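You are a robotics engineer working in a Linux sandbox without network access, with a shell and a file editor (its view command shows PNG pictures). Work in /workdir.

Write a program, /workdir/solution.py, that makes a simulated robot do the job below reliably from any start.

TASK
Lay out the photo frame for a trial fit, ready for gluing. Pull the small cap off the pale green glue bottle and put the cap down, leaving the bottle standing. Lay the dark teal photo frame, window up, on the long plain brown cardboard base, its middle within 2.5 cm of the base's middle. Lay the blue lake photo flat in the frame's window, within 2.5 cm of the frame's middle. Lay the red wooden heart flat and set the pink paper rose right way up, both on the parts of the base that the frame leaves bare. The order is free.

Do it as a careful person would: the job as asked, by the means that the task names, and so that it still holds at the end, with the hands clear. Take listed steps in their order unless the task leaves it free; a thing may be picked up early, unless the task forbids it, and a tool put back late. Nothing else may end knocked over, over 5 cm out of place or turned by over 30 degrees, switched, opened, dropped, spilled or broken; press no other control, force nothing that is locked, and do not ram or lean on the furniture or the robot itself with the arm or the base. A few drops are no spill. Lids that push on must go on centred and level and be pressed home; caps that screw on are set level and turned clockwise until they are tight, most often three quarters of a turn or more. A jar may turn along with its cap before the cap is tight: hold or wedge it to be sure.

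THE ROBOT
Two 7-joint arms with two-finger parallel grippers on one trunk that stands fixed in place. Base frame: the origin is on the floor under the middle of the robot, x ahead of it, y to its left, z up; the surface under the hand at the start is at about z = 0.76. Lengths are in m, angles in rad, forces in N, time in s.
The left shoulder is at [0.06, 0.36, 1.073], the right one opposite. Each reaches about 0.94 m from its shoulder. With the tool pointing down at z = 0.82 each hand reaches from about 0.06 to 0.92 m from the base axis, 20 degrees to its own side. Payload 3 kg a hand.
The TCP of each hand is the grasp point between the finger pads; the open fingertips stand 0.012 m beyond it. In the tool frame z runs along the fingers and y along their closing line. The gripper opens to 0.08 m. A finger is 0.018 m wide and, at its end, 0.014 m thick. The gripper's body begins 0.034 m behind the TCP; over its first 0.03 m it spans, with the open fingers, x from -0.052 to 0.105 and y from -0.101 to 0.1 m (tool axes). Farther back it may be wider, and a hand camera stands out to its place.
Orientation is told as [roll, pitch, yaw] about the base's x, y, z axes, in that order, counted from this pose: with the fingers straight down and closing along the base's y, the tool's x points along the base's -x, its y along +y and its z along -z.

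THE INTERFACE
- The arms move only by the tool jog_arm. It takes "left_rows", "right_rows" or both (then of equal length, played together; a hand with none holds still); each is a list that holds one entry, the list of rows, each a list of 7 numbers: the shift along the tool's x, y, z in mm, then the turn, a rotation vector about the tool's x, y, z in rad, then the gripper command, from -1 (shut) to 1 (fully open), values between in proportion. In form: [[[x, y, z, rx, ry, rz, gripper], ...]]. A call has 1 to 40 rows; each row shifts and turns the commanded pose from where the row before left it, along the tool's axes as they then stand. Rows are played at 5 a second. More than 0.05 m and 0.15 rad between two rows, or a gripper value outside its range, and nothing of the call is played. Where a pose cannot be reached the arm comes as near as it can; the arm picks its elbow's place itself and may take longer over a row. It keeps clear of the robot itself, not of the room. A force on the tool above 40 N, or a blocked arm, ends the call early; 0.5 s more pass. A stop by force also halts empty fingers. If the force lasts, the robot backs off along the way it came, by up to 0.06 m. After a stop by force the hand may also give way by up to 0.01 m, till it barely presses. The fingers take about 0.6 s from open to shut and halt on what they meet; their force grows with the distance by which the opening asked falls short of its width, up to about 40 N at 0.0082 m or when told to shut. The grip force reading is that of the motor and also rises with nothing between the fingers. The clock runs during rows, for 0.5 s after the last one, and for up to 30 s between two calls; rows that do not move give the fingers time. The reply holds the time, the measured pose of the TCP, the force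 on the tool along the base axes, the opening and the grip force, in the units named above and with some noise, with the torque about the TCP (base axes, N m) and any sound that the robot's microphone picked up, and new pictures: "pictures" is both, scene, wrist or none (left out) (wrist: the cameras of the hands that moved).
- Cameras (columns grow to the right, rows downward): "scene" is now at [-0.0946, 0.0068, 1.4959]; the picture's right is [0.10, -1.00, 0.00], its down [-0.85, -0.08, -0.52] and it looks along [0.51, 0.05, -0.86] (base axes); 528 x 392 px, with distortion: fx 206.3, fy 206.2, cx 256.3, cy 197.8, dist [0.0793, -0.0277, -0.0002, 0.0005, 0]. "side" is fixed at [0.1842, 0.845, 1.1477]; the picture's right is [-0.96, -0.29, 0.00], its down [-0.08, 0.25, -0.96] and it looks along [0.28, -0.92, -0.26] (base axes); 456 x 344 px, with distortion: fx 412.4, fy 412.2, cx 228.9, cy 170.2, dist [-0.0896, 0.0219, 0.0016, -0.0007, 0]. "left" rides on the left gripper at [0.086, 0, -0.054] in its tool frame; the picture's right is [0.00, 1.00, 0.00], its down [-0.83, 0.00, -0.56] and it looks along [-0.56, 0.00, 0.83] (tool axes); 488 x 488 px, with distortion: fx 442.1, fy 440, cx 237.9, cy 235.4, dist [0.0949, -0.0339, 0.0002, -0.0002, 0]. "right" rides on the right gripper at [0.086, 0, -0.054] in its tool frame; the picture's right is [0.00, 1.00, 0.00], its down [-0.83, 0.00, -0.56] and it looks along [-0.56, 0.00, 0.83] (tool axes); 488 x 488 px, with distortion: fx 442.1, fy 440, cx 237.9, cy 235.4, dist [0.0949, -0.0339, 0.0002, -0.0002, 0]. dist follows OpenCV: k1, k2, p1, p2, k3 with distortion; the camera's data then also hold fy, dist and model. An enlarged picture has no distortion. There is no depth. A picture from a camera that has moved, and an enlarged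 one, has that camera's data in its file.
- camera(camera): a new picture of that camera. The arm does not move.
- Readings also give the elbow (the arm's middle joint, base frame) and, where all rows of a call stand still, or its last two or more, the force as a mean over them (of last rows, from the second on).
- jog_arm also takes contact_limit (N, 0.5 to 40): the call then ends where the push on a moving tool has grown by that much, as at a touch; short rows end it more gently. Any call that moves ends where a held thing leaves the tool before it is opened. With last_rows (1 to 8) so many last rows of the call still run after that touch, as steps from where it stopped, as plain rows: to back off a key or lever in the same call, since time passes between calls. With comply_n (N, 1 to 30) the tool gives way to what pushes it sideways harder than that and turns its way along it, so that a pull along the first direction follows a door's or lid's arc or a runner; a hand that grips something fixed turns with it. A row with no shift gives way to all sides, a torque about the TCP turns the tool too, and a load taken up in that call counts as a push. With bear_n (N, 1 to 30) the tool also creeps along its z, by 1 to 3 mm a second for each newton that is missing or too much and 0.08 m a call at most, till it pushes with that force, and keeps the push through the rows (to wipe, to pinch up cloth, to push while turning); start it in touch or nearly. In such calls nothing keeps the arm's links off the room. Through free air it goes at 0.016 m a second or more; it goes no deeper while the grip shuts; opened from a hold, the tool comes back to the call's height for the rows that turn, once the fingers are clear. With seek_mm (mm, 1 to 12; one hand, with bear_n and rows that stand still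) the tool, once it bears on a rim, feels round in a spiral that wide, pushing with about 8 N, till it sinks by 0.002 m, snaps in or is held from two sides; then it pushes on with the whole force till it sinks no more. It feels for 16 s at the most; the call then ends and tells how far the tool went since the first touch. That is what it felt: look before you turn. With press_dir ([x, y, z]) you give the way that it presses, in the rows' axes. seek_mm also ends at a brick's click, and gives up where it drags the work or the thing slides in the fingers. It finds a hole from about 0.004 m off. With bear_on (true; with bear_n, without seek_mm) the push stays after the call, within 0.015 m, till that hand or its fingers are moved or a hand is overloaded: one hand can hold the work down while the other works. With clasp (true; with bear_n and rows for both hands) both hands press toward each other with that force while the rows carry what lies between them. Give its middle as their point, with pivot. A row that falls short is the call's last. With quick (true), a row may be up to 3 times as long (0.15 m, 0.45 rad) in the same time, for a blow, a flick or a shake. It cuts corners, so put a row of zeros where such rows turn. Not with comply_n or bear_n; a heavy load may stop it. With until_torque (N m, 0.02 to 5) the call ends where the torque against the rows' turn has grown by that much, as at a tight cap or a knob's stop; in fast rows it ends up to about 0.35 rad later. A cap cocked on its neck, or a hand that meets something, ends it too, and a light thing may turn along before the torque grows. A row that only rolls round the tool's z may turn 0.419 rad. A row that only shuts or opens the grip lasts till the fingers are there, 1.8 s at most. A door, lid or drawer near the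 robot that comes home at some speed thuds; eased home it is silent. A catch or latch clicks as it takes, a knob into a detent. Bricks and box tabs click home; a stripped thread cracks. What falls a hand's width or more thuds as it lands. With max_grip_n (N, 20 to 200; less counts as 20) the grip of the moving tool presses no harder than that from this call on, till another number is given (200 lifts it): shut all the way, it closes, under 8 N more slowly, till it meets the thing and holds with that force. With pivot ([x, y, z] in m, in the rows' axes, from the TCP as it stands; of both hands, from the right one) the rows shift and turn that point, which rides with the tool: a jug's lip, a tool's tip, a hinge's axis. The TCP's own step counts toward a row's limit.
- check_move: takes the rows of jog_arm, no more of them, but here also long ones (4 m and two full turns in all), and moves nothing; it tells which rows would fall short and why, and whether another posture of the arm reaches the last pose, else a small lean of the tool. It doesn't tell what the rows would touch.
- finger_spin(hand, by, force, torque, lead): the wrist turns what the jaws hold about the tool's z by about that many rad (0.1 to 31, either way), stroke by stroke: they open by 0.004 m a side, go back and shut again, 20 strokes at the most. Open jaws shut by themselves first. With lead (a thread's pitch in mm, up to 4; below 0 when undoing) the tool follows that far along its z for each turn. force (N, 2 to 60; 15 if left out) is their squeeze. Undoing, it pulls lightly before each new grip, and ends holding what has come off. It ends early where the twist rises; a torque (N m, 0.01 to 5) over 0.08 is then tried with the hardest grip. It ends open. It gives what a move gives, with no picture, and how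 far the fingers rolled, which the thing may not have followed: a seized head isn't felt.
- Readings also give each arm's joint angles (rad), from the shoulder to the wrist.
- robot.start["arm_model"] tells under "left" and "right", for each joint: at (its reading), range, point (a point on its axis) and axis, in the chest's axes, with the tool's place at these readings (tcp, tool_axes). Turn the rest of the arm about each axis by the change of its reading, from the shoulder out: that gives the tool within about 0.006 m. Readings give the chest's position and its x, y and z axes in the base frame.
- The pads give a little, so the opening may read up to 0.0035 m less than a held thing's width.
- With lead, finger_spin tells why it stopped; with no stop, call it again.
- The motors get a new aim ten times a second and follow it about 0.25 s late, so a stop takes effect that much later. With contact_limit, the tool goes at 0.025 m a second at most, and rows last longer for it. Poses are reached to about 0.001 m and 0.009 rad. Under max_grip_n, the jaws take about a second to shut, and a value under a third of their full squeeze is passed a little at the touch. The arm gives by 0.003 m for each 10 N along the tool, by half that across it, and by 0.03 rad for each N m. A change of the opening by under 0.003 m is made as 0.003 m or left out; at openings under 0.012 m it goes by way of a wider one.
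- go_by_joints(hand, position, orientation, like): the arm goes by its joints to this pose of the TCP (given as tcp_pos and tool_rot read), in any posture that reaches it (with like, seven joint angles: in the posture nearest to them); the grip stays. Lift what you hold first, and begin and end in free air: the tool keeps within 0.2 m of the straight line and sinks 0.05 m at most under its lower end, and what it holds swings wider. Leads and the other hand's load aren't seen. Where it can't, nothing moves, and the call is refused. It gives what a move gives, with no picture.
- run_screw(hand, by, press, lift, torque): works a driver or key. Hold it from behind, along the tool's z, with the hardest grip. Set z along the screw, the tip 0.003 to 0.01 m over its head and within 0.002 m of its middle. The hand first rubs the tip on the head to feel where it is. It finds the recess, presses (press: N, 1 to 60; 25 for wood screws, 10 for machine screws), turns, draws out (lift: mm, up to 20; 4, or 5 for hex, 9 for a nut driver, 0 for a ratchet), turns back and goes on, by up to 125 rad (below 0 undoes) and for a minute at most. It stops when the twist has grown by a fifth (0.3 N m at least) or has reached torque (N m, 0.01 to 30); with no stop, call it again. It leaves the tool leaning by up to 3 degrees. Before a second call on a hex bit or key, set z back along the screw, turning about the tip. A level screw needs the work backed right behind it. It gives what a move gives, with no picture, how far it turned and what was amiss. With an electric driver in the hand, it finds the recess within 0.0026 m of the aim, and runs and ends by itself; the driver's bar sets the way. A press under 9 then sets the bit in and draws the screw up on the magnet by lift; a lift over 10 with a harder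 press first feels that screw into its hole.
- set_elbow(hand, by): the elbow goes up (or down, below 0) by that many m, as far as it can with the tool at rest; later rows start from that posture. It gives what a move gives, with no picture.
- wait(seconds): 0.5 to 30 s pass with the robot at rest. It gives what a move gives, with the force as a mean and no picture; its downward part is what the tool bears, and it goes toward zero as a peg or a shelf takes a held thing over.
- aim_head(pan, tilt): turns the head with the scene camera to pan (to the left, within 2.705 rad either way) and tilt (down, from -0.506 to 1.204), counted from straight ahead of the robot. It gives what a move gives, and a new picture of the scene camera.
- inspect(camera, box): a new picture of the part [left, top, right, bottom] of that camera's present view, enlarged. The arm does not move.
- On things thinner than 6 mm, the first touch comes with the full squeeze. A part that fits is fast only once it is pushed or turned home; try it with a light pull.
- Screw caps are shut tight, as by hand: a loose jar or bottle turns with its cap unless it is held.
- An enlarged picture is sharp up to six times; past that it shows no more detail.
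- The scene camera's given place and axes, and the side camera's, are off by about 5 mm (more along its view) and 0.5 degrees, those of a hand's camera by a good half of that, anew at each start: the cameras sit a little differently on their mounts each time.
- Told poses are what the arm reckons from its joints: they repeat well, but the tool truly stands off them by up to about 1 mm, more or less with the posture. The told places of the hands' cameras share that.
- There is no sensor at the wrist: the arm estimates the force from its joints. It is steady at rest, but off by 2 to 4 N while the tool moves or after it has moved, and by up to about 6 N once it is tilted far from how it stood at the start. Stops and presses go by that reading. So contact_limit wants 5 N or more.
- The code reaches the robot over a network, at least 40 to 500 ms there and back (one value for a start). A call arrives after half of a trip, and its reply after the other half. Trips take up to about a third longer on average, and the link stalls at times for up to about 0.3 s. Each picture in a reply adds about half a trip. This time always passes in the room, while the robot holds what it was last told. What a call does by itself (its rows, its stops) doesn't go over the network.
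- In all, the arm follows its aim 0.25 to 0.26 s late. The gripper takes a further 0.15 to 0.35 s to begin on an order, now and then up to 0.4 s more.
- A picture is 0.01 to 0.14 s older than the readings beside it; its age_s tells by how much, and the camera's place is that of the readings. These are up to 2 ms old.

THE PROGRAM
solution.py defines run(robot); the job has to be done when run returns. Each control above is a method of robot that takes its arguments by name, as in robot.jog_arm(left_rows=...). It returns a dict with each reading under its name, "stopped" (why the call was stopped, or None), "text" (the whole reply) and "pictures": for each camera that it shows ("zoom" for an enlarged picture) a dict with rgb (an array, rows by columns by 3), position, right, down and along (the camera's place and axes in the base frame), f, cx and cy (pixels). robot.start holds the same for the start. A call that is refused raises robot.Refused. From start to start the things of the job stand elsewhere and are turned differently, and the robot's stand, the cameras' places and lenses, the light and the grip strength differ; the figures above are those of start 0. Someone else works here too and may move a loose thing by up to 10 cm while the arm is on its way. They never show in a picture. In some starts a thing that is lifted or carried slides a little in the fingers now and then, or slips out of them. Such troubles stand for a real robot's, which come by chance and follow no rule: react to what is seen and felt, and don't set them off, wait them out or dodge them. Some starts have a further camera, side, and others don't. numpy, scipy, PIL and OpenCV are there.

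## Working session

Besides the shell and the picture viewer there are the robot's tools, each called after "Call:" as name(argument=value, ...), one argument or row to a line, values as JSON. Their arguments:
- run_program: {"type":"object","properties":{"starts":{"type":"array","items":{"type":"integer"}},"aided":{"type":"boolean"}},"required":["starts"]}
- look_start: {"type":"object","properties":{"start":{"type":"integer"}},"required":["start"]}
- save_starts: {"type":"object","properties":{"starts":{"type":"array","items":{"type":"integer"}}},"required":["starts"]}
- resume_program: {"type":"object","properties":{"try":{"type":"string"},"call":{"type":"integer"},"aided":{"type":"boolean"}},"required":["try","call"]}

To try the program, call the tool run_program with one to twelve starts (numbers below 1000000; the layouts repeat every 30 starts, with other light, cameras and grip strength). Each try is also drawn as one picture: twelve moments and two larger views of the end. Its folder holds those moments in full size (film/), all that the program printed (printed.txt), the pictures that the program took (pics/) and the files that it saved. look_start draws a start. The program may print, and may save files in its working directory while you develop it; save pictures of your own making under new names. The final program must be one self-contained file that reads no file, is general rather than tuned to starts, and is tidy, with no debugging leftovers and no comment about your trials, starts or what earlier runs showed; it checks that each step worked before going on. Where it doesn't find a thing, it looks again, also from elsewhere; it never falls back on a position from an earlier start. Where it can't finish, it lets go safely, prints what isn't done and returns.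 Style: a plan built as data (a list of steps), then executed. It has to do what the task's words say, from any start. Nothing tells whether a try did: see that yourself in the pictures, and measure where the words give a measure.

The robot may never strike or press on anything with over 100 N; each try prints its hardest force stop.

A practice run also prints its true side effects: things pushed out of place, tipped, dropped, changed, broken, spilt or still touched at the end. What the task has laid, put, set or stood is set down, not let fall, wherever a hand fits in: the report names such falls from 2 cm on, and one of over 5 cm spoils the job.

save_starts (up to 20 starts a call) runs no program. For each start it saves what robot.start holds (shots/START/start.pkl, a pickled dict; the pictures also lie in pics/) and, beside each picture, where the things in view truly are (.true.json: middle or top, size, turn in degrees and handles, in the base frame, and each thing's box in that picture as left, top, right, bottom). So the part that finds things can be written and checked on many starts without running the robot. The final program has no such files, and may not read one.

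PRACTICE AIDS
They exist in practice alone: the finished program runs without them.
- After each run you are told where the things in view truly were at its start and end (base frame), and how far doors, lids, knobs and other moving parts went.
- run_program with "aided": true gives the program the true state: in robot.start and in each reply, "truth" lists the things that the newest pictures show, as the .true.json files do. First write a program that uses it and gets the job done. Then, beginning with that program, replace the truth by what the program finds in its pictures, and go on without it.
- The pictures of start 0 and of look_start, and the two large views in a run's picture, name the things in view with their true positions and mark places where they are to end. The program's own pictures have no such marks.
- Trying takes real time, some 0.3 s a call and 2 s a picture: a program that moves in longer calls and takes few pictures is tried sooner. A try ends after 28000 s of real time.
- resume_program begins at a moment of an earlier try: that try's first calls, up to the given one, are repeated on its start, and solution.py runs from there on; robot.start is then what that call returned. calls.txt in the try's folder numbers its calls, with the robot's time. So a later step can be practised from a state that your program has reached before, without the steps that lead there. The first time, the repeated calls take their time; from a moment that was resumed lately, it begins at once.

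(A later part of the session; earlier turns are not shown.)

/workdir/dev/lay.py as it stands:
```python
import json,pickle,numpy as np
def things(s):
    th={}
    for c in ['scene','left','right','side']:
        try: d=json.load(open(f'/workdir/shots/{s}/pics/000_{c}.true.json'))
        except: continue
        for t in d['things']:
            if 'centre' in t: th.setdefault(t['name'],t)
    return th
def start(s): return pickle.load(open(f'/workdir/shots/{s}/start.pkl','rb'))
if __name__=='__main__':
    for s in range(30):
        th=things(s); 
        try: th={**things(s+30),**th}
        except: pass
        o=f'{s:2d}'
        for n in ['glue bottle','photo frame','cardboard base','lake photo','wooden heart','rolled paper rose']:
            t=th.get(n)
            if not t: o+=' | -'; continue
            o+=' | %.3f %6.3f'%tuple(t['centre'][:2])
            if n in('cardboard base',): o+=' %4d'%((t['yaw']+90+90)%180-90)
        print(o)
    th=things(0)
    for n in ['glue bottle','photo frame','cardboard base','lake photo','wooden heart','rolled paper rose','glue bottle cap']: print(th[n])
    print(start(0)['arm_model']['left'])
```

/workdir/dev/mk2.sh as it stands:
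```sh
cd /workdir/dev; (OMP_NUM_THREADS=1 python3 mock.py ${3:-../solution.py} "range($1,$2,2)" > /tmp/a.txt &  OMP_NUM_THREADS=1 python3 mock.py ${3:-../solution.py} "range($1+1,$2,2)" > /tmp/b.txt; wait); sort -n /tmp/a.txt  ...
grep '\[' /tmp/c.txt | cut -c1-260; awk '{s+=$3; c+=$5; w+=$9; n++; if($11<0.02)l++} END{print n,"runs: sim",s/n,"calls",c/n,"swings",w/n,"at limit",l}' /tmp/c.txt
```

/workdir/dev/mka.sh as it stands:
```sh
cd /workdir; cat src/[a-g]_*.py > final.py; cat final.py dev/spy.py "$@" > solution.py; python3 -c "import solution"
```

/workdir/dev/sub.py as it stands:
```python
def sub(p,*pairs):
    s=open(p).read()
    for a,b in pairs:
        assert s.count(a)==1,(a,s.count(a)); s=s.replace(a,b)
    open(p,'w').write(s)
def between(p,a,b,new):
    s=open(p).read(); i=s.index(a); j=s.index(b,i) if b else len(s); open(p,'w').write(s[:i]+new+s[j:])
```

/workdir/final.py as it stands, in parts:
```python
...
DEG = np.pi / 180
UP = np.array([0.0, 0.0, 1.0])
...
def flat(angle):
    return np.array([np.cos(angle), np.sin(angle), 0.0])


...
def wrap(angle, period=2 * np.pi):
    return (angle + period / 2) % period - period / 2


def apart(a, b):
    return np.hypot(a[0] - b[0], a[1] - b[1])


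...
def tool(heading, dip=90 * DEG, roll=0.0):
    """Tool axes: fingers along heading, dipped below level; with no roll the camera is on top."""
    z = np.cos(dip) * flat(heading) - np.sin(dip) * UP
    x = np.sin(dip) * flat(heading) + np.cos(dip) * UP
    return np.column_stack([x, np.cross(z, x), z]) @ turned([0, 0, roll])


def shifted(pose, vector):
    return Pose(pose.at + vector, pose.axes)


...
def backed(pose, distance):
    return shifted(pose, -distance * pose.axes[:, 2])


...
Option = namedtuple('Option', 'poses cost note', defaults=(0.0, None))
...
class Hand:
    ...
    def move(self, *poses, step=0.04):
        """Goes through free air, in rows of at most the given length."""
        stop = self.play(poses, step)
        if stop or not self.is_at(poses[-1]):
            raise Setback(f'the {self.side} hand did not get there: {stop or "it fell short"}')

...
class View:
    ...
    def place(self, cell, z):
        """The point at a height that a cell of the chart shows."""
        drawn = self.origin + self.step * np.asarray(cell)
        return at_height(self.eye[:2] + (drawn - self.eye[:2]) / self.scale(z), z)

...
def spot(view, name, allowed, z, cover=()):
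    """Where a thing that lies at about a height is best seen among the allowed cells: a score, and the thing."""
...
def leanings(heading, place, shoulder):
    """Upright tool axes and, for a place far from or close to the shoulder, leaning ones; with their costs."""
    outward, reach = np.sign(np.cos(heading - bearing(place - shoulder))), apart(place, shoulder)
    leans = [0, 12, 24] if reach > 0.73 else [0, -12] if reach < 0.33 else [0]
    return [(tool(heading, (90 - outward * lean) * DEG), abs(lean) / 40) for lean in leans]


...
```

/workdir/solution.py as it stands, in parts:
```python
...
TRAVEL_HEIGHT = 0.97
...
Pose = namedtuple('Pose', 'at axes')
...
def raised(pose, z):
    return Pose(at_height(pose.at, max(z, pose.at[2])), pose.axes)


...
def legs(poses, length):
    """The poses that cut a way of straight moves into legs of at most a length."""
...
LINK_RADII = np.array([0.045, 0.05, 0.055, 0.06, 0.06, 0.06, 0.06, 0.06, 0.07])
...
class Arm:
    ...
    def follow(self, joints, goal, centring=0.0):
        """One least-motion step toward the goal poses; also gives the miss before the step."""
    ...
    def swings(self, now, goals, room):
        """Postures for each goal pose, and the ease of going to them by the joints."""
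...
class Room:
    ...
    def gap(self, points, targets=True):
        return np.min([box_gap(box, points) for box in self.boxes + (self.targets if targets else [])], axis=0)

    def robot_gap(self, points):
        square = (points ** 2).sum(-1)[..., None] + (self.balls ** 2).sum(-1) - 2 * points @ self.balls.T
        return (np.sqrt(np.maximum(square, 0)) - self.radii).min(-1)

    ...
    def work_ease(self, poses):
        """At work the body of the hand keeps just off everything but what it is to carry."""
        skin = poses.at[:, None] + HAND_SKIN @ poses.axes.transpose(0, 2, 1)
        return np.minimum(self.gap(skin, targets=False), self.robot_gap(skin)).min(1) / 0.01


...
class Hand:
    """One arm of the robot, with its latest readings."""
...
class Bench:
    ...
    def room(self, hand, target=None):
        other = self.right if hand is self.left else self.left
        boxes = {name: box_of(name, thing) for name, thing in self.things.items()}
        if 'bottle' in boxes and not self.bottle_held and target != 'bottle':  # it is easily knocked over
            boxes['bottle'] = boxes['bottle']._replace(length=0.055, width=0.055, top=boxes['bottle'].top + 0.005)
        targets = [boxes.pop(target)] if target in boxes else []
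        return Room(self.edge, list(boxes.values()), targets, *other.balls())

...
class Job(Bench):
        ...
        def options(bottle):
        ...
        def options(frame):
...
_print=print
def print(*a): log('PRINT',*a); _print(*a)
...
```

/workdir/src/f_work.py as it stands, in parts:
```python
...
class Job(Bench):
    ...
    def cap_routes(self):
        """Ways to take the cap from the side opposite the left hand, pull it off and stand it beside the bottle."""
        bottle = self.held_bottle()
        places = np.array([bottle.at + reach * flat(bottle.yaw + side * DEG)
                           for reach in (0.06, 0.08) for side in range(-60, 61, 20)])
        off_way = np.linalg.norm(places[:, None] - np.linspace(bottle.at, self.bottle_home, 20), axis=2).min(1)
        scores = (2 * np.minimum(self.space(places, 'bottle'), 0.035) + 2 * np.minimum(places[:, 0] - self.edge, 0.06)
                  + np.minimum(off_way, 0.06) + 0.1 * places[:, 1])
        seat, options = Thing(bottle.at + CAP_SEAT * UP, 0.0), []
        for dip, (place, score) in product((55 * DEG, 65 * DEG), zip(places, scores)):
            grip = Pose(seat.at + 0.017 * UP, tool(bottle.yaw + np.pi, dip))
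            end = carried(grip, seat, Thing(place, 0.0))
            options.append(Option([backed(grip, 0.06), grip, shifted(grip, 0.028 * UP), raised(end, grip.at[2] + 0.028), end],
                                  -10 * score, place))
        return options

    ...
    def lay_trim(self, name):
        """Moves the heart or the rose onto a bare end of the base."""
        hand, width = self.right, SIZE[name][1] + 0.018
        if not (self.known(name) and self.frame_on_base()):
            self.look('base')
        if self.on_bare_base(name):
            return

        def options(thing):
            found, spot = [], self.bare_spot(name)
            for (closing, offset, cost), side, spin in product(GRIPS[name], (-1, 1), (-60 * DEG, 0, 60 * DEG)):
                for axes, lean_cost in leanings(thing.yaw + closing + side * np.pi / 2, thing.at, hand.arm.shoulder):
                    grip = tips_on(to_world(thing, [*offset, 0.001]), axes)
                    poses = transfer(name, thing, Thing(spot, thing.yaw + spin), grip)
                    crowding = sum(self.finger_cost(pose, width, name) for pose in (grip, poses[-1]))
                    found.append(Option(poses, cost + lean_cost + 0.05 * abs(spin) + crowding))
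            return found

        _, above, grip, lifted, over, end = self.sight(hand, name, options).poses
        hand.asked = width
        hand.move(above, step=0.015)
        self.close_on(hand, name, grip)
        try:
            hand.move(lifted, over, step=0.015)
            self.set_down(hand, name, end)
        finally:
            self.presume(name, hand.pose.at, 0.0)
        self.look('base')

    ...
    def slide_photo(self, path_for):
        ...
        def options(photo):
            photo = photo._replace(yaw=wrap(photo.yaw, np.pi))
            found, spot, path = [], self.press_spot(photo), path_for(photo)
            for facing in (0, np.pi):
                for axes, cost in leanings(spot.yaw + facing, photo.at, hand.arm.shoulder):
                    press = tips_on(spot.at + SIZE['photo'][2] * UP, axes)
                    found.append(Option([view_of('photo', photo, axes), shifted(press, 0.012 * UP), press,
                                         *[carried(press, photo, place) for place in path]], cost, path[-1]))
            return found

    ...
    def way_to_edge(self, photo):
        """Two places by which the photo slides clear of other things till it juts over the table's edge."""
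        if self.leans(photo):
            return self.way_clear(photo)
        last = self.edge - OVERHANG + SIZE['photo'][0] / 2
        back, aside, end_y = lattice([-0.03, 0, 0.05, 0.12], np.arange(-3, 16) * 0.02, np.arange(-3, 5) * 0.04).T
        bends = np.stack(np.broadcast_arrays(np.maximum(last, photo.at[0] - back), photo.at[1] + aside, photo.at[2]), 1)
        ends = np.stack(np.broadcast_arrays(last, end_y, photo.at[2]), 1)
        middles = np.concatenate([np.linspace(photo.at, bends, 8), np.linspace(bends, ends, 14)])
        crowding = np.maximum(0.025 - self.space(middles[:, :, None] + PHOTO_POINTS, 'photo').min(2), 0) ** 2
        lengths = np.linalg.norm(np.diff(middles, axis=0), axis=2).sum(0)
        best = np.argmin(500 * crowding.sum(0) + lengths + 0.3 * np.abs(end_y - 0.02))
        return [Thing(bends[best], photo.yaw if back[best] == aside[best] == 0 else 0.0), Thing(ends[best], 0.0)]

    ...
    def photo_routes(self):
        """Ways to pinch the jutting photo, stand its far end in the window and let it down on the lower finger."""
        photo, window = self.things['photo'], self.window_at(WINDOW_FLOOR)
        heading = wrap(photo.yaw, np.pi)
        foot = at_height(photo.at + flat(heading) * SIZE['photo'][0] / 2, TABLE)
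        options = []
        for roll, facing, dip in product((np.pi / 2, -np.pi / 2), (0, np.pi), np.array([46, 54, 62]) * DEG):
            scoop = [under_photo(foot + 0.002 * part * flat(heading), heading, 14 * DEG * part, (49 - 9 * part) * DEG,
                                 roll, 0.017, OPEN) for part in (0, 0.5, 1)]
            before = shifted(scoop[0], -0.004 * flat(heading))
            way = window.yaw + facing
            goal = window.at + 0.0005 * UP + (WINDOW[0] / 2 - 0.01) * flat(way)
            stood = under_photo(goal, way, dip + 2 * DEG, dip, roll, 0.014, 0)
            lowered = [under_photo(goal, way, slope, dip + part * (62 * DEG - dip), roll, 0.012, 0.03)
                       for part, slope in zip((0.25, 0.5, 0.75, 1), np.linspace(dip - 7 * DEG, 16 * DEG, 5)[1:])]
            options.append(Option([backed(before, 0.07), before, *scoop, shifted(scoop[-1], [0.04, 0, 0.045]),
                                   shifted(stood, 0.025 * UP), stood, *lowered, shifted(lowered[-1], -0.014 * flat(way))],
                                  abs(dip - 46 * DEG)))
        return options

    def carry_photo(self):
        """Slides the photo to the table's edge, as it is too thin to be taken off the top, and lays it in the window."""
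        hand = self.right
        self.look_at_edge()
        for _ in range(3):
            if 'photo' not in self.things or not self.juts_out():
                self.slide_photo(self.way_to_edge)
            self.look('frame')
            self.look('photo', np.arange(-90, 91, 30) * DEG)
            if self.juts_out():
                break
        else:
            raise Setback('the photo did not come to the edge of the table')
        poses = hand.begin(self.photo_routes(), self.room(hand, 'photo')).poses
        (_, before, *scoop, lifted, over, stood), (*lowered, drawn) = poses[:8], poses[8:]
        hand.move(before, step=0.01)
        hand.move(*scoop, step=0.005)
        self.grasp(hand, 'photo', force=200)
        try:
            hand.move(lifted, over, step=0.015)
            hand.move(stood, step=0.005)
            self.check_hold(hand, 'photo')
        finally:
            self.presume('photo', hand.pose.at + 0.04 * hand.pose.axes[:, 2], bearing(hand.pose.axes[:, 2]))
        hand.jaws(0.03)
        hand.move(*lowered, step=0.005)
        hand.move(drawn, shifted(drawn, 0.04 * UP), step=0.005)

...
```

```bash
cd /workdir/dev; cat > /tmp/dbg_route2.py <<'EOF'

_begin=Hand.begin
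def begin(self,options,room):
    try: return _begin(self,options,room)
    except Setback:
        if not getattr(self,'told',0):
            self.told=1; arm=self.arm
            for i in (3,):
                o=options[i]
                poses=[raised(o.poses[0],TRAVEL_HEIGHT),*o.poses]
                P=[Pose(p.at[None],p.axes[None]) for p in poses]
                rows,j,e=arm.swings(self.joints,P[0],room)
                j=j[e>0][:1]
                for p in legs(poses,0.03):
                    for _ in range(8): j,miss=arm.follow(j,Pose(p.at[None],p.axes[None]))
                    links=arm.links(j); gap=np.minimum(room.gap(links,targets=False),room.robot_gap(links))-LINK_RADII
                    _print('DBG',np.round(p.at,3),np.round(p.axes[:,2],2),np.round(j[0],2),'miss',np.round(miss*1000,1),'hand',np.round(room.work_ease(Pose(p.at[None],p.axes[None])),1),np.round(gap[0]*1000))
        raise
Hand.begin=begin
EOF
cd /workdir; sh dev/mka.sh /tmp/dbg_route2.py; cd dev; python3 mock.py ../solution.py "[35,50]" v | grep DBG | cut -c1-220
```

```text
DBG [0.374 0.    0.943] [ 0.66  0.   -0.75] [ 0.05 -0.09  0.88  2.59 -1.29  0.51  0.51] miss [0.] hand [20.1] [262. 265. 227. 281. 260. 219. 210. 183. 182.]
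DBG [0.374 0.    0.916] [ 0.66  0.   -0.75] [ 0.03  0.03  0.9   2.56 -1.45  0.58  0.64] miss [0.] hand [17.9] [237. 265. 227. 287. 267. 229. 225. 203. 201.]
DBG [0.374 0.    0.889] [ 0.66  0.   -0.75] [ 0.03  0.15  0.9   2.54 -1.59  0.65  0.74] miss [0.] hand [15.9] [214. 243. 227. 291. 273. 238. 239. 223. 225.]
DBG [0.374 0.    0.862] [ 0.66  0.   -0.75] [ 0.06  0.26  0.88  2.52 -1.7   0.73  0.82] miss [0.] hand [14.1] [191. 218. 227. 277. 270. 244. 251. 242. 247.]
DBG [0.374 0.    0.835] [ 0.66  0.   -0.75] [ 0.09  0.37  0.84  2.5  -1.79  0.8   0.88] miss [0.] hand [12.2] [169. 194. 213. 253. 246. 226. 261. 258. 267.]
DBG [0.389 0.    0.818] [ 0.66  0.   -0.75] [ 0.1   0.45  0.8   2.46 -1.86  0.82  0.9 ] miss [0.] hand [10.] [146. 181. 200. 231. 224. 215. 279. 276. 285.]
DBG [0.404 0.    0.8  ] [ 0.66  0.   -0.75] [ 0.11  0.52  0.76  2.41 -1.92  0.84  0.9 ] miss [0.] hand [7.7] [122. 157. 190. 209. 202. 192. 295. 293. 301.]
DBG [0.419 0.    0.782] [ 0.66  0.   -0.75] [ 0.12  0.59  0.72  2.37 -1.97  0.85  0.91] miss [0.] hand [5.4] [ 99. 134. 179. 188. 180. 170. 275. 308. 315.]
DBG [0.423 0.    0.782] [ 0.66  0.   -0.75] [ 0.12  0.59  0.72  2.36 -1.97  0.85  0.9 ] miss [0.] hand [5.1] [ 97. 132. 177. 186. 179. 167. 274. 311. 316.]
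DBG [0.423 0.    0.797] [ 0.71  0.   -0.7 ] [ 0.14  0.55  0.73  2.39 -2.    0.91  0.95] miss [0.] hand [6.1] [107. 142. 180. 200. 192. 180. 287. 297. 304.]
DBG [0.424 0.    0.811] [ 0.77  0.   -0.64] [ 0.16  0.52  0.74  2.41 -2.02  0.97  0.99] miss [0.] hand [6.8] [116. 150. 177. 212. 204. 190. 288. 286. 293.]
DBG [0.438 0.    0.826] [ 0.77  0.   -0.64] [ 0.13  0.48  0.74  2.4  -2.    0.93  0.95] miss [0.] hand [6.7] [122. 154. 196. 221. 212. 195. 295. 288. 291.]
DBG [0.451 0.    0.841] [ 0.77  0.   -0.64] [ 0.11  0.45  0.75  2.39 -1.98  0.89  0.91] miss [0.] hand [6.7] [129. 161. 203. 231. 220. 201. 302. 290. 288.]
DBG [0.464 0.    0.856] [ 0.77  0.   -0.64] [ 0.08  0.42  0.75  2.37 -1.95  0.85  0.87] miss [0.] hand [6.6] [139. 169. 209. 242. 230. 208. 309. 292. 286.]
DBG [ 0.489 -0.015  0.857] [ 0.76  0.08 -0.65] [ 0.02  0.41  0.71  2.36 -2.1   0.73  0.84] miss [0.] hand [5.1] [135. 162. 200. 239. 224. 197. 319. 313. 298.]
DBG [ 0.513 -0.029  0.858] [ 0.74  0.16 -0.65] [-0.04  0.42  0.68  2.33 -2.26  0.61  0.82] miss [0.] hand [4.7] [135. 158. 193. 239. 223. 191. 315. 336. 312.]
DBG [ 0.537 -0.044  0.859] [ 0.72  0.23 -0.66] [-0.1   0.45  0.66  2.27 -2.41  0.49  0.81] miss [0.] hand [4.8] [137. 158. 189. 241. 224. 191. 311. 362. 328.]
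DBG [ 0.562 -0.059  0.86 ] [ 0.68  0.3  -0.67] [-0.16  0.49  0.65  2.19 -2.57  0.37  0.8 ] miss [0.] hand [5.] [139. 160. 189. 243. 226. 193. 308. 389. 347.]
DBG [ 0.586 -0.073  0.861] [ 0.64  0.37 -0.67] [-0.23  0.55  0.66  2.1  -2.74  0.25  0.8 ] miss [0.] hand [5.2] [140. 162. 191. 245. 228. 187. 306. 386. 369.]
DBG [ 0.61  -0.088  0.862] [ 0.59  0.43 -0.68] [-0.32  0.65  0.71  1.99 -2.86  0.13  0.74] miss [0.] hand [5.4] [142. 164. 193. 245. 226. 183. 292. 372. 398.]
DBG [ 0.635 -0.103  0.864] [ 0.54  0.49 -0.69] [-0.42  0.77  0.77  1.87 -2.86  0.    0.54] miss [0.] hand [5.6] [144. 167. 194. 236. 215. 171. 273. 351. 431.]
DBG [ 0.659 -0.118  0.865] [ 0.48  0.54 -0.69] [-0.43  0.87  0.76  1.71 -2.86 -0.16  0.39] miss [0.] hand [5.8] [146. 169. 191. 225. 207. 170. 261. 331. 409.]
DBG [ 0.683 -0.132  0.866] [ 0.41  0.59 -0.7 ] [-0.39  0.96  0.72  1.52 -2.86 -0.34  0.28] miss [0.] hand [5.9] [140. 168. 194. 214. 196. 165. 252. 311. 380.]
DBG [ 0.708 -0.147  0.867] [ 0.34  0.62 -0.7 ] [-0.32  1.06  0.65  1.27 -2.86 -0.55  0.2 ] miss [0.] hand [5.5] [138. 163. 200. 212. 194. 161. 246. 287. 344.]
DBG [ 0.732 -0.162  0.868] [ 0.27  0.65 -0.71] [-0.34  1.1   0.66  1.22 -2.86 -0.58  0.1 ] miss [29.4] hand [4.8] [131. 157. 195. 208. 191. 153. 241. 278. 331.]
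DBG [ 0.756 -0.176  0.869] [ 0.19  0.67 -0.71] [-0.36  1.12  0.67  1.2  -2.86 -0.58 -0.  ] miss [63.4] hand [5.2] [126. 154. 192. 206. 191. 146. 235. 274. 325.]
DBG [ 0.78  -0.191  0.87 ] [ 0.12  0.68 -0.72] [-0.37  1.14  0.68  1.18 -2.86 -0.58 -0.09] miss [97.7] hand [6.1] [123. 152. 189. 206. 190. 143. 231. 272. 320.]
DBG [ 0.78  -0.191  0.845] [ 0.12  0.68 -0.72] [-0.35  1.19  0.66  1.15 -2.86 -0.58 -0.11] miss [95.3] hand [4.2] [102. 131. 168. 185. 167. 120. 211. 254. 304.]
DBG [ 0.779 -0.197  0.837] [ 0.11  0.63 -0.77] [-0.31  1.16  0.59  1.15 -2.86 -0.58 -0.09] miss [96.1] hand [4.1] [ 99. 129. 168. 184. 170. 126. 214. 256. 310.]
DBG [ 0.779 -0.201  0.828] [ 0.1   0.58 -0.81] [-0.26  1.14  0.52  1.15 -2.86 -0.58 -0.07] miss [97.1] hand [3.9] [ 94. 126. 167. 181. 170. 130. 216. 257. 314.]
DBG [ 0.778 -0.205  0.818] [ 0.09  0.52 -0.85] [-0.21  1.12  0.44  1.14 -2.86 -0.58 -0.04] miss [98.2] hand [3.7] [ 88. 121. 164. 176. 167. 133. 216. 256. 316.]
DBG [ 0.778 -0.207  0.808] [ 0.08  0.46 -0.88] [-0.15  1.11  0.36  1.13 -2.86 -0.58 -0.01] miss [99.7] hand [3.4] [ 82. 115. 159. 170. 162. 135. 215. 254. 317.]
DBG [ 0.775 -0.221  0.808] [ 0.08  0.46 -0.88] [-0.17  1.1   0.36  1.15 -2.86 -0.58 -0.03] miss [99.2] hand [3.4] [ 84. 118. 160. 173. 166. 134. 216. 257. 320.]
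DBG [ 0.763 -0.015  0.943] [-0. -0. -1.] [ 0.84  1.09 -0.8   0.91  0.71  1.36  0.1 ] miss [0.] hand [20.] [244. 278. 323. 310. 310. 312. 316. 341. 301.]
DBG [ 0.763 -0.015  0.916] [-0. -0. -1.] [ 0.85  1.12 -0.79  0.94  0.72  1.32  0.09] miss [0.] hand [17.3] [216. 251. 296. 283. 283. 285. 295. 325. 300.]
DBG [ 0.763 -0.015  0.888] [-0. -0. -1.] [ 0.85  1.15 -0.78  0.96  0.73  1.27  0.08] miss [0.] hand [14.5] [189. 224. 269. 255. 255. 258. 273. 308. 300.]
DBG [ 0.773 -0.013  0.863] [-0. -0. -1.] [ 0.79  1.23 -0.76  0.83  0.74  1.28  0.11] miss [0.] hand [12.] [165. 200. 244. 230. 230. 232. 245. 280. 304.]
DBG [ 0.784 -0.012  0.837] [-0. -0. -1.] [ 0.69  1.36 -0.73  0.62  0.74  1.32  0.16] miss [0.] hand [9.6] [142. 176. 220. 204. 204. 206. 215. 245. 260.]
DBG [ 0.795 -0.011  0.811] [-0. -0. -1.] [ 0.58  1.45 -0.55  0.42  0.56  1.33  0.23] miss [26.9] hand [7.4] [117. 151. 195. 178. 178. 179. 185. 212. 219.]
DBG [ 0.806 -0.009  0.785] [-0. -0. -1.] [ 0.52  1.47 -0.32  0.42  0.33  1.28  0.26] miss [37.5] hand [5.5] [ 92. 126. 169. 152. 152. 153. 163. 194. 207.]
DBG [ 0.806 -0.009  0.773] [-0. -0. -1.] [ 0.49  1.47 -0.19  0.42  0.19  1.26  0.28] miss [35.4] hand [4.3] [ 82. 115. 159. 142. 142. 142. 154. 187. 202.]
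DBG [0.812 0.015 0.773] [-0. -0. -1.] [ 0.49  1.47 -0.11  0.42  0.11  1.26  0.34] miss [49.7] hand [4.3] [ 82. 116. 160. 143. 143. 146. 156. 188. 204.]
DBG [0.818 0.038 0.773] [-0. -0. -1.] [ 0.5   1.47 -0.06  0.42  0.07  1.26  0.39] miss [65.1] hand [4.7] [ 83. 117. 161. 145. 145. 149. 157. 189. 205.]
DBG [0.824 0.062 0.773] [-0. -0. -1.] [ 0.51  1.46 -0.04  0.42  0.04  1.26  0.44] miss [81.2] hand [4.8] [ 85. 119. 163. 147. 147. 154. 159. 190. 207.]
DBG [0.83  0.086 0.773] [-0. -0. -1.] [ 0.53  1.46 -0.02  0.42  0.03  1.26  0.48] miss [97.9] hand [4.8] [ 89. 122. 166. 148. 148. 158. 160. 191. 208.]
DBG [0.836 0.11  0.773] [-0.  0. -1.] [ 0.54  1.46 -0.02  0.42  0.02  1.26  0.52] miss [115.] hand [4.8] [ 93. 126. 169. 150. 150. 160. 161. 192. 210.]
DBG [0.808 0.111 0.773] [-0.  0. -1.] [ 0.56  1.46 -0.01  0.42  0.01  1.26  0.55] miss [91.7] hand [4.8] [ 97. 128. 171. 148. 150. 160. 161. 191. 210.]
DBG [0.78  0.111 0.773] [-0.  0. -1.] [ 0.58  1.46 -0.01  0.42  0.01  1.26  0.58] miss [68.9] hand [3.7] [ 95. 129. 173. 146. 150. 159. 160. 189. 210.]
DBG [0.752 0.112 0.773] [-0.  0. -1.] [ 0.6   1.47 -0.    0.42  0.    1.26  0.6 ] miss [46.5] hand [3.2] [ 93. 127. 171. 145. 151. 159. 158. 188. 210.]
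DBG [0.724 0.113 0.773] [-0.  0. -1.] [ 0.62  1.46 -0.    0.44  0.    1.24  0.62] miss [25.5] hand [3.3] [ 93. 126. 170. 145. 151. 160. 159. 189. 215.]
DBG [0.696 0.114 0.773] [-0.  0. -1.] [ 0.64  1.61 -0.    0.16  0.    1.37  0.64] miss [0.] hand [3.3] [ 93. 127. 170. 145. 150. 160. 147. 158. 174.]
DBG [0.668 0.114 0.773] [-0.  0. -1.] [ 0.6   1.7   1.61  0.1  -1.63  1.47  0.7 ] miss [15.2] hand [3.6] [ 91. 126. 171. 148. 152. 154. 171. 193. 243.]
DBG [0.64  0.115 0.773] [-0.  0. -1.] [ 0.62  1.7   1.56  0.1  -1.57  1.5   0.73] miss [32.9] hand [3.9] [ 89. 124. 169. 152. 154. 141. 176. 192. 240.]
DBG [0.612 0.116 0.773] [-0.  0. -1.] [ 0.65  1.7   1.56  0.1  -1.57  1.54  0.75] miss [50.1] hand [4.] [ 87. 122. 166. 153. 158. 128. 177. 193. 238.]
DBG [0.584 0.116 0.773] [-0.  0. -1.] [ 0.67  1.7   1.56  0.1  -1.57  1.57  0.78] miss [66.9] hand [4.] [ 85. 120. 146. 156. 162. 114. 177. 195. 234.]
DBG [0.556 0.117 0.773] [-0.  0. -1.] [ 0.7   1.7   1.56  0.1  -1.57  1.6   0.81] miss [83.1] hand [4.5] [ 83. 113. 125. 160. 149. 100. 177. 197. 226.]
DBG [0.528 0.118 0.773] [-0.  0. -1.] [ 0.73  1.7   1.56  0.1  -1.57  1.63  0.84] miss [98.8] hand [4.3] [ 80.  91. 103. 157. 132.  87. 177. 199. 218.]
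DBG [0.5   0.119 0.773] [-0.  0. -1.] [ 0.76  1.7   1.56  0.1  -1.57  1.66  0.87] miss [114.] hand [4.8] [ 67.  67.  81. 139. 115.  75. 177. 201. 209.]
DBG [0.472 0.119 0.773] [-0.  0. -1.] [ 0.8   1.7   1.56  0.1  -1.57  1.69  0.9 ] miss [128.5] hand [4.8] [ 48.  43.  59. 121.  99.  66. 173. 205. 200.]
DBG [0.445 0.12  0.773] [-0.  0. -1.] [ 0.83  1.7   1.57  0.1  -1.57  1.72  0.94] miss [142.4] hand [4.8] [ 26.  20.  38. 102.  83.  61. 167. 209. 190.]
```

```bash
cd /workdir; cat > /tmp/ed.py <<'EOF'
import sys; sys.path.insert(0,'/workdir/dev')
from sub import *
F='/workdir/src/f_work.py'
sub(F,
("""        for roll, facing, dip in product((np.pi / 2, -np.pi / 2), (0, np.pi), np.array([46, 54, 62]) * DEG):
""","""        for roll, facing, dip, arch in product((np.pi / 2, -np.pi / 2), (0, np.pi), np.array([46, 54, 62]) * DEG, (0, 1)):
"""),
("""            options.append(Option([backed(before, 0.07), before, *scoop, shifted(scoop[-1], [0.04, 0, 0.045]),
                                   shifted(stood, 0.025 * UP), stood, *lowered, shifted(lowered[-1], -0.014 * flat(way))],
                                  abs(dip - 46 * DEG)))
""","""            lifted, over = shifted(scoop[-1], [0.04, 0, 0.045]), shifted(stood, 0.025 * UP)
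            midway = Pose((lifted.at + over.at) / 2 + arch * 0.06 * UP,
                          tool(heading + wrap(way - heading) / 2, (44 + 36 * arch) * DEG, roll))
            options.append(Option([backed(before, 0.07), before, *scoop, lifted, midway, over, stood,
                                   *lowered, shifted(lowered[-1], -0.014 * flat(way))], dip - 46 * DEG + 0.3 * arch))
"""),
("""(_, before, *scoop, lifted, over, stood), (*lowered, drawn) = poses[:8], poses[8:]""",
 """(_, before, *scoop, lifted, midway, over, stood), (*lowered, drawn) = poses[:9], poses[9:]"""),
("""            hand.move(lifted, over, step=0.015)
            hand.move(stood, step=0.005)""","""            hand.move(lifted, midway, over, step=0.015)
            hand.move(stood, step=0.005)"""),
("""            for facing in (0, np.pi):
                for axes, cost in leanings(spot.yaw + facing, photo.at, hand.arm.shoulder):
""","""            farthest = max((photo, *path), key=lambda place: apart(place.at, hand.arm.shoulder))
            for facing in (0, np.pi):
                for axes, cost in leanings(spot.yaw + facing, farthest.at, hand.arm.shoulder):
"""),
("""        best = np.argmin(500 * crowding.sum(0) + lengths + 0.3 * np.abs(end_y - 0.02))
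""","""        stretch = np.maximum(np.linalg.norm((bends - self.right.arm.shoulder)[:, :2], axis=1) - 0.84, 0)
        best = np.argmin(500 * crowding.sum(0) + lengths + 0.3 * np.abs(end_y - 0.02) + 30 * stretch)
"""),
("""for reach in (0.06, 0.08) for side in range(-60, 61, 20)])
        off_way = np.linalg.norm(places[:, None] - np.linspace(bottle.at, self.bottle_home, 20), axis=2).min(1)
""","""for reach in (0.06, 0.08, 0.11) for side in range(-60, 61, 20)])
        off_way = np.linalg.norm(places[:, None] - np.linspace(bottle.at, self.bottle_home, 20), axis=2)
"""),
("""                  + np.minimum(off_way, 0.06) + 0.1 * places[:, 1])""","""                  + np.minimum(off_way.min(1), 0.06) + 0.5 * np.minimum(off_way[:, -1], 0.12) + 0.1 * places[:, 1])"""),
)
EOF
python3 /tmp/ed.py; sh dev/mka.sh; time sh dev/mk2.sh 0 90
```

```text
35 sim 496s calls 353 pics 129 swings 7 lim 0.30 cpu 29s ['Trying to lay the photo in the window: no clear way for the right arm.', 'Trying to lay the photo in the window: no clear way for the right arm.', 'Trying to lay the photo in the window: no clear way f
90 runs: sim 299.211 calls 206.411 swings 4.42222 at limit 3
real	3m28.199s
user	6m20.623s
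sys	0m21.167s
```

```bash
cd /workdir; sh dev/mka.sh /tmp/dbg_route.py; cd dev; python3 mock.py ../solution.py "[35]" v | grep DBG; sed -i 's/for i in (3,)/for i in (7,)/' /tmp/dbg_route2.py; cd ..;  sh dev/mka.sh /tmp/dbg_route2.py; cd dev; python3 mock.py ../solution.py "[35]" v | grep DBG | cut -c1-120; python3 -c "
import lay,numpy as np
print(np.round(lay.start(5)['arm_model']['right']['range'],2).tolist())
print([round((lay.things(s)['cardboard base']['yaw']+85)%180) for s in range(30)])
print([np.round(lay.things(s)['cardboard base']['centre'][:2],2).tolist() for s in range(30)])"
```

```text
DBG boxes [([0.783, -0.173, 0.77], -100, 0.154, np.float64(0.78)), ([0.783, -0.173, 0.76], -10, 0.235, np.float64(0.77)), ([0.831, -0.379, 0.76], 27, 0.029, np.float64(0.764)), ([0.538, -0.293, 0.76], 243, 0.025, np.float64(0.772)), ([0.5, 0.3, 0.76], 153, 0.039, np.float64(0.892)), ([0.538, 0.197, 0.76], 0, 0.015, np.float64(0.783))]
DBG 0 9 1.0 1.0 1.0 1.0 1.0 1.0 1.0 -41.7(h6.1 j1=0.39 el0.51)
DBG 1 9 1.0 1.0 1.0 1.0 1.0 1.0 1.0 -37.9(h6.1 j1=0.41 el0.56)
DBG 2 9 1.0 1.0 1.0 1.0 1.0 1.0 1.0 -4.5(h7.7 j3=0.41 el0.51)
DBG 3 9 1.0 1.0 1.0 1.0 1.0 1.0 1.0 -4.4(h7.7 j3=0.00 el0.10)
DBG 4 9 1.0 1.0 1.0 1.0 1.0 1.0 1.0 1.0 1.0 0.9 0.3 -2.9(h4.9 j1=0.51 el0.82)
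DBG 5 9 1.0 1.0 1.0 1.0 1.0 1.0 1.0 1.0 1.0 0.8 0.3 -2.7(h4.9 j3=0.00 el0.10)
DBG 6 9 1.0 1.0 1.0 1.0 1.0 1.0 0.8 -2.1(h6.1 j6=0.05 el1.49)
DBG 7 9 1.0 1.0 1.0 1.0 1.0 1.0 -6.6(h18.2 j1=0.98 el2.01)
DBG 8 9 1.0 1.0 1.0 1.0 1.0 1.0 0.9 -2.1(h7.7 j6=0.12 el1.46)
DBG 9 9 1.0 1.0 1.0 1.0 1.0 1.0 -6.6(h18.6 j1=0.98 el2.00)
DBG 10 9 1.0 1.0 1.0 1.0 1.0 1.0 1.0 -2.1(h9.4 j6=0.21 el1.40)
DBG 11 9 1.0 1.0 1.0 1.0 1.0 1.0 -6.5(h18.9 j1=0.97 el1.98)
DBG 12 7 1.0 1.0 1.0 1.0 1.0 1.0 1.0 -41.6(h6.1 j1=0.39 el0.51)
DBG 13 7 1.0 1.0 1.0 1.0 1.0 1.0 1.0 -37.9(h6.1 j1=0.41 el0.56)
DBG 14 7 1.0 1.0 1.0 1.0 1.0 1.0 1.0 -4.6(h7.7 j1=0.51 el0.65)
DBG 15 7 1.0 1.0 1.0 1.0 1.0 1.0 1.0 -4.4(h7.7 j3=0.00 el0.10)
DBG 16 7 1.0 1.0 1.0 1.0 1.0 1.0 1.0 1.0 1.0 0.9 0.3 -2.7(h4.9 j3=0.00 el0.10)
DBG 17 7 1.0 1.0 1.0 1.0 1.0 1.0 1.0 1.0 1.0 0.8 0.3 -3.0(h4.9 j3=0.14 el0.24)
DBG 18 7 1.0 1.0 1.0 1.0 1.0 1.0 0.9 -2.1(h6.1 j1=0.48 el1.49)
DBG 19 7 1.0 1.0 1.0 1.0 1.0 1.0 -149.1(h18.2 j4=0.00 el1.64)
DBG 20 7 1.0 1.0 1.0 1.0 1.0 1.0 1.0 -2.1(h7.7 j1=0.50 el1.45)
DBG 21 7 1.0 1.0 1.0 1.0 1.0 1.0 -150.5(h18.6 j4=0.00 el1.64)
DBG 22 7 1.0 1.0 1.0 1.0 1.0 1.0 1.0 -2.1(h9.4 j1=0.50 el1.40)
DBG 23 7 1.0 1.0 1.0 1.0 1.0 1.0 -151.8(h18.9 j4=0.00 el1.63)
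DBG [0.374 0.    0.943] [ 0.66 -0.   -0.75] [ 0.05 -0.09  0.88  2.59 -1.3   0.51  0.51] miss [0.] hand [20.1] [262. 265.
DBG [0.374 0.    0.916] [ 0.66 -0.   -0.75] [ 0.02  0.03  0.9   2.56 -1.45  0.58  0.64] miss [0.] hand [17.9] [237. 265.
DBG [0.374 0.    0.889] [ 0.66 -0.   -0.75] [ 0.03  0.15  0.9   2.54 -1.59  0.65  0.74] miss [0.] hand [15.9] [214. 243.
DBG [0.374 0.    0.862] [ 0.66 -0.   -0.75] [ 0.06  0.26  0.88  2.52 -1.7   0.73  0.82] miss [0.] hand [14.1] [191. 218.
DBG [0.374 0.    0.835] [ 0.66 -0.   -0.75] [ 0.09  0.37  0.84  2.5  -1.79  0.8   0.88] miss [0.] hand [12.2] [169. 194.
DBG [0.389 0.    0.818] [ 0.66 -0.   -0.75] [ 0.1   0.45  0.8   2.46 -1.86  0.82  0.9 ] miss [0.] hand [10.] [146. 181. 
DBG [0.404 0.    0.8  ] [ 0.66 -0.   -0.75] [ 0.11  0.52  0.76  2.41 -1.92  0.84  0.9 ] miss [0.] hand [7.7] [122. 157. 
DBG [0.42  0.    0.782] [ 0.66 -0.   -0.75] [ 0.12  0.59  0.72  2.37 -1.97  0.85  0.91] miss [0.] hand [5.4] [ 99. 134. 
DBG [0.424 0.    0.782] [ 0.66 -0.   -0.75] [ 0.12  0.59  0.72  2.36 -1.97  0.85  0.9 ] miss [0.] hand [5.1] [ 97. 132. 
DBG [0.423 0.    0.797] [ 0.71 -0.   -0.7 ] [ 0.14  0.55  0.73  2.39 -2.    0.91  0.95] miss [0.] hand [6.1] [107. 142. 
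DBG [0.424 0.    0.811] [ 0.77 -0.   -0.64] [ 0.16  0.52  0.74  2.41 -2.02  0.97  0.99] miss [0.] hand [6.8] [116. 150. 
DBG [0.438 0.    0.826] [ 0.77 -0.   -0.64] [ 0.13  0.48  0.74  2.4  -2.    0.93  0.95] miss [0.] hand [6.7] [122. 154. 
DBG [0.451 0.    0.841] [ 0.77 -0.   -0.64] [ 0.11  0.45  0.75  2.39 -1.98  0.89  0.91] miss [0.] hand [6.7] [129. 161. 
DBG [0.464 0.    0.856] [ 0.77 -0.   -0.64] [ 0.08  0.42  0.75  2.37 -1.95  0.85  0.87] miss [0.] hand [6.6] [139. 169. 
DBG [ 0.487 -0.014  0.865] [ 0.7   0.05 -0.71] [-0.01  0.39  0.73  2.34 -1.94  0.66  0.68] miss [0.] hand [6.9] [151. 17
DBG [ 0.51  -0.027  0.875] [ 0.62  0.08 -0.78] [-0.08  0.38  0.7   2.31 -1.85  0.49  0.44] miss [0.] hand [8.2] [167. 19
DBG [ 0.532 -0.041  0.885] [ 0.53  0.11 -0.84] [-0.13  0.38  0.67  2.27 -1.65  0.36  0.09] miss [0.] hand [10.] [184. 21
DBG [ 0.555 -0.055  0.894] [ 0.44  0.13 -0.89] [-0.21  0.4   0.68  2.26 -1.32  0.3  -0.37] miss [0.] hand [12.] [200. 23
DBG [ 0.577 -0.068  0.904] [ 0.34  0.13 -0.93] [-0.34  0.44  0.8   2.23 -0.99  0.36 -0.83] miss [0.] hand [14.1] [215. 2
DBG [ 0.6   -0.082  0.913] [ 0.24  0.13 -0.96] [-0.45  0.51  0.91  2.15 -0.79  0.51 -1.17] miss [0.] hand [16.2] [229. 2
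DBG [ 0.622 -0.096  0.923] [ 0.13  0.11 -0.98] [-0.5   0.59  0.98  2.03 -0.69  0.69 -1.4 ] miss [0.] hand [18.2] [239. 2
DBG [ 0.645 -0.109  0.915] [ 0.16  0.2  -0.97] [-0.56  0.66  0.99  2.02 -0.71  0.61 -1.54] miss [0.] hand [16.5] [225. 2
DBG [ 0.668 -0.123  0.908] [ 0.18  0.29 -0.94] [-0.62  0.75  1.    1.98 -0.73  0.55 -1.7 ] miss [0.] hand [14.6] [211. 2
DBG [ 0.69  -0.136  0.9  ] [ 0.18  0.37 -0.91] [-0.67  0.87  1.03  1.93 -0.73  0.53 -1.88] miss [0.] hand [12.8] [196. 2
DBG [ 0.713 -0.15   0.893] [ 0.18  0.46 -0.87] [-0.72  0.99  1.07  1.87 -0.72  0.53 -2.07] miss [0.] hand [10.1] [179. 2
DBG [ 0.735 -0.164  0.885] [ 0.17  0.54 -0.82] [-0.75  1.13  1.12  1.78 -0.71  0.57 -2.28] miss [0.] hand [8.3] [163. 19
DBG [ 0.758 -0.177  0.878] [ 0.15  0.62 -0.77] [-0.77  1.26  1.17  1.67 -0.68  0.64 -2.48] miss [0.] hand [7.] [150. 178
DBG [ 0.78  -0.191  0.87 ] [ 0.12  0.68 -0.72] [-0.77  1.39  1.22  1.54 -0.64  0.74 -2.69] miss [0.] hand [6.1] [137. 16
DBG [ 0.78  -0.191  0.845] [ 0.12  0.68 -0.72] [-0.75  1.42  1.2   1.52 -0.65  0.72 -2.71] miss [0.] hand [4.2] [113. 14
DBG [ 0.779 -0.197  0.837] [ 0.11  0.63 -0.77] [-0.74  1.38  1.16  1.52 -0.67  0.73 -2.68] miss [0.] hand [4.1] [111. 14
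DBG [ 0.779 -0.201  0.828] [ 0.1   0.58 -0.81] [-0.71  1.35  1.13  1.51 -0.7   0.75 -2.65] miss [0.] hand [3.9] [106. 13
DBG [ 0.778 -0.205  0.818] [ 0.09  0.52 -0.85] [-0.68  1.32  1.09  1.49 -0.72  0.76 -2.62] miss [0.] hand [3.7] [101. 13
DBG [ 0.778 -0.207  0.808] [ 0.08  0.46 -0.88] [-0.64  1.3   1.05  1.48 -0.75  0.78 -2.58] miss [0.] hand [3.4] [ 95. 12
DBG [ 0.775 -0.221  0.808] [ 0.08  0.46 -0.88] [-0.67  1.29  1.05  1.5  -0.75  0.78 -2.6 ] miss [0.] hand [3.4] [ 97. 13
[[-2.86, 2.86], [-1.73, 1.73], [-2.86, 2.86], [0.1, 3.04], [-2.86, 2.86], [-0.58, 3.12], [-3.65, 2.08]]
[176, 82, 97, 85, 123, 14, 85, 11, 166, 85, 85, 85, 85, 156, 169, 85, 85, 10, 85, 85, 85, 163, 123, 85, 178, 85, 3, 99, 85, 85]
[[0.54, -0.18], [0.5, -0.3], [0.64, -0.19], [0.63, -0.26], [0.68, -0.18], [0.71, -0.23], [0.68, -0.21], [0.69, -0.2], [0.57, -0.18], [0.63, -0.21], [0.63, -0.26], [0.58, -0.21], [0.63, -0.26], [0.55, -0.2], [0.6, -0.18], [0.68, -0.21], [0.63, -0.21], [0.68, -0.2], [0.68, -0.26], [0.63, -0.21], [0.68, -0.16], [0.7, -0.18], [0.72, -0.26], [0.48, -0.11], [0.6, -0.21], [0.58, -0.21], [0.54, -0.19], [0.7, -0.21], [0.63, -0.16], [0.48, -0.11]]
```

```bash
cd /workdir; cat > /tmp/ed.py <<'EOF'
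import sys; sys.path.insert(0,'/workdir/dev')
from sub import *
F='/workdir/src/f_work.py'
sub(F,
("""for roll, facing, dip, arch in product(""","""for roll, facing, dip, turn_late in product("""),
("""            midway = Pose((lifted.at + over.at) / 2 + arch * 0.06 * UP,
                          tool(heading + wrap(way - heading) / 2, (44 + 36 * arch) * DEG, roll))
""","""            midway = Pose(over.at + 0.03 * UP, tool(heading, 62 * DEG, roll)) if turn_late else lifted
"""),
("0.3 * arch","0.3 * turn_late"),
)
EOF
python3 /tmp/ed.py; sh dev/mka.sh /tmp/dbg_route.py; cd dev; python3 mock.py ../solution.py "[35]" v | grep "DBG\|sim" | cut -c1-200
```

```text
35 sim 312s calls 203 pics 61 swings 5 lim 0.27 cpu 6s 
```

```bash
cd /workdir; sh dev/mka.sh; time sh dev/mk2.sh 30 240
```

```text
210 runs: sim 297.124 calls 205.105 swings 4.51429 at limit 10
real	7m25.997s
user	13m35.452s
sys	0m40.349s
```

```bash
cd /workdir; python3 - <<'EOF'
import re,ast,collections
s=open('final.py').read(); t=ast.parse(s)
words=collections.Counter(re.findall(r'\w+',s))
names=set()
for n in ast.walk(t):
    if isinstance(n,(ast.FunctionDef,ast.ClassDef)): names.add(n.name)
    if isinstance(n,ast.Name) and isinstance(n.ctx,ast.Store): names.add(n.id)
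    if isinstance(n,ast.Attribute) and isinstance(n.ctx,ast.Store): names.add(n.attr)
    if isinstance(n,ast.arg): names.add(n.arg)
    if isinstance(n,ast.alias): names.add(n.name)
print([n for n in names if words[n]<2])
print(sum(len(l)>120 for l in s.splitlines()), max(map(len,s.splitlines())))
for i,l in enumerate(s.splitlines(),1):
    if len(l)>120: print(i,len(l),l)
EOF
python3 -m pyflakes final.py 2>&1 | head
```

```text
['numpy', 'run']
33 135
422 127     'photo': lambda red, blue, light: ramp(blue - red, 0.08, 0.24) * ramp(light + blue, -1.0, -0.75) - ramp(blue, -0.15, -0.3),
482 122             self.tint = tint - white - smooth((tint - white) * bare[..., None], 90) / (smooth(bare, 90) + 0.01)[..., None]
520 123         layers = cv2.resize(np.dstack([*layers, allowed]).astype(np.float32), (count, count), interpolation=cv2.INTER_AREA)
523 124             warp = cv2.getRotationMatrix2D((count / 2, count / 2), -yaw / DEG, 1) + [[0, 0, count // 4], [0, 0, count // 4]]
543 126             local = ((outline - depth * facing[:, None] * UP)[:, None, None] + offsets[:, None, None] * normals[:, None, None]
551 127             fit = optimize.least_squares(lambda x: np.r_[clear * (levers @ x - miss), 0.05 * x[:2], 0.005 * x[2], 0.3 * x[3:]],
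559 121         """Middle at a height, and short and long side, of each patch of evidence, without its hollows and thin spurs."""
562 135         for contour in cv2.findContours(cv2.morphologyEx(solid, cv2.MORPH_OPEN, brush), cv2.RETR_EXTERNAL, cv2.CHAIN_APPROX_SIMPLE)[0]:
660 122             score, thing = np.prod(np.minimum(sides / PATCH[name], PATCH[name] / sides)), Thing(at_height(middle, z), 0.0)
666 126                 score *= ramp(view.sample(view.like('cap'), around - 0.025 * UP, 0).mean(), 0.05, 0.25)  # its pale green body
691 126         return min(guesses, key=lambda guess: np.abs(view.sample(evidence, to_world(guess, points), 0) - shape(points)).sum())
838 126         pictures = [{**picture, 'position': picture['position'] + self.head_error} for picture in survey_pictures(self.robot)]
853 123         """Looks for a missing thing with the head camera, then with a hand camera from over several parts of the table."""
879 128         """Measures a thing, and what lies on or under it, in a new picture of a hand camera; tells whether all of them show."""
882 124                           and apart(self.things[other].at, self.things[name].at) < max(SIZE[name] + SIZE[other]) / 2 + 0.01]
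900 121             return sum(0.7 for poor in self.poor_views if (poor @ CAMERA_AXIS) @ (axes @ CAMERA_AXIS) > np.cos(28 * DEG))
912 124                 near = [option for option in options_for(self.things[name]) if hand.is_at(option.poses[0], 0.035, 20 * DEG)]
938 123         """Finds how far the right hand's and the head's camera are off their given places, from two views of the frame."""
951 130         error = np.linalg.solve(np.vstack([effects[0] - effects[1], height[:3]]), [*(frames[1].at - frames[0].at)[:2], height[3]])
1005 121     return [view_of(name, thing, grip.axes), shifted(grip, 0.025 * UP), grip, raised(grip, high), raised(end, high), end]
1064 122         below = [other for other, thing in self.things.items() if thing.at[2] + SIZE[other][2] < tips[:, 2].min() + 0.002]
1099 127                  + (np.linalg.norm(np.diff(ways, axis=0), axis=2) ** 2).sum(0) * 20 + (ways[..., 0].min(0) < self.edge + 0.04))
1165 126             options.append(Option([backed(grip, 0.06), grip, shifted(grip, 0.028 * UP), raised(end, grip.at[2] + 0.028), end],
1212 125         self.sight(hand, 'bottle', lambda bottle: [Option([bottle_view(bottle._replace(yaw=heading))]) for heading in ROUND])
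1224 122         self.sight(hand, 'cap', lambda cap: [Option([view_of('cap', cap, tool(heading, 56 * DEG))]) for heading in ROUND])
1234 122         options = [Option([shifted(grip, 0.03 * UP), grip, shifted(grip, 0.02 * UP), shifted(end, 0.015 * UP), end], cost)
1252 124         return self.things['frame'] if self.frame_on_base() else Thing(base.at + SIZE['base'][2] * UP, base.yaw + np.pi / 2)
1266 128                     found.append(Option(poses, cost + sum(self.finger_cost(pose, 0.04, 'frame') for pose in (grip, poses[-1]))))
1349 123         """Where the fingertips press on the photo: in its middle or, so as not to bend one that leans, at its low edge."""
1420 127         for roll, facing, dip, turn_late in product((np.pi / 2, -np.pi / 2), (0, np.pi), np.array([46, 54, 62]) * DEG, (0, 1)):
1432 122                                    *lowered, shifted(lowered[-1], -0.014 * flat(way))], dip - 46 * DEG + 0.3 * turn_late))
1436 121         """Slides the photo to the table's edge, as it is too thin to be taken off the top, and lays it in the window."""
1512 122 CLEARING = [trim_step(f"move the {name} out of the frame's way", name, Job.off_frame_place) for name in ('heart', 'rose')]
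python3.13: No module named pyflakes
```

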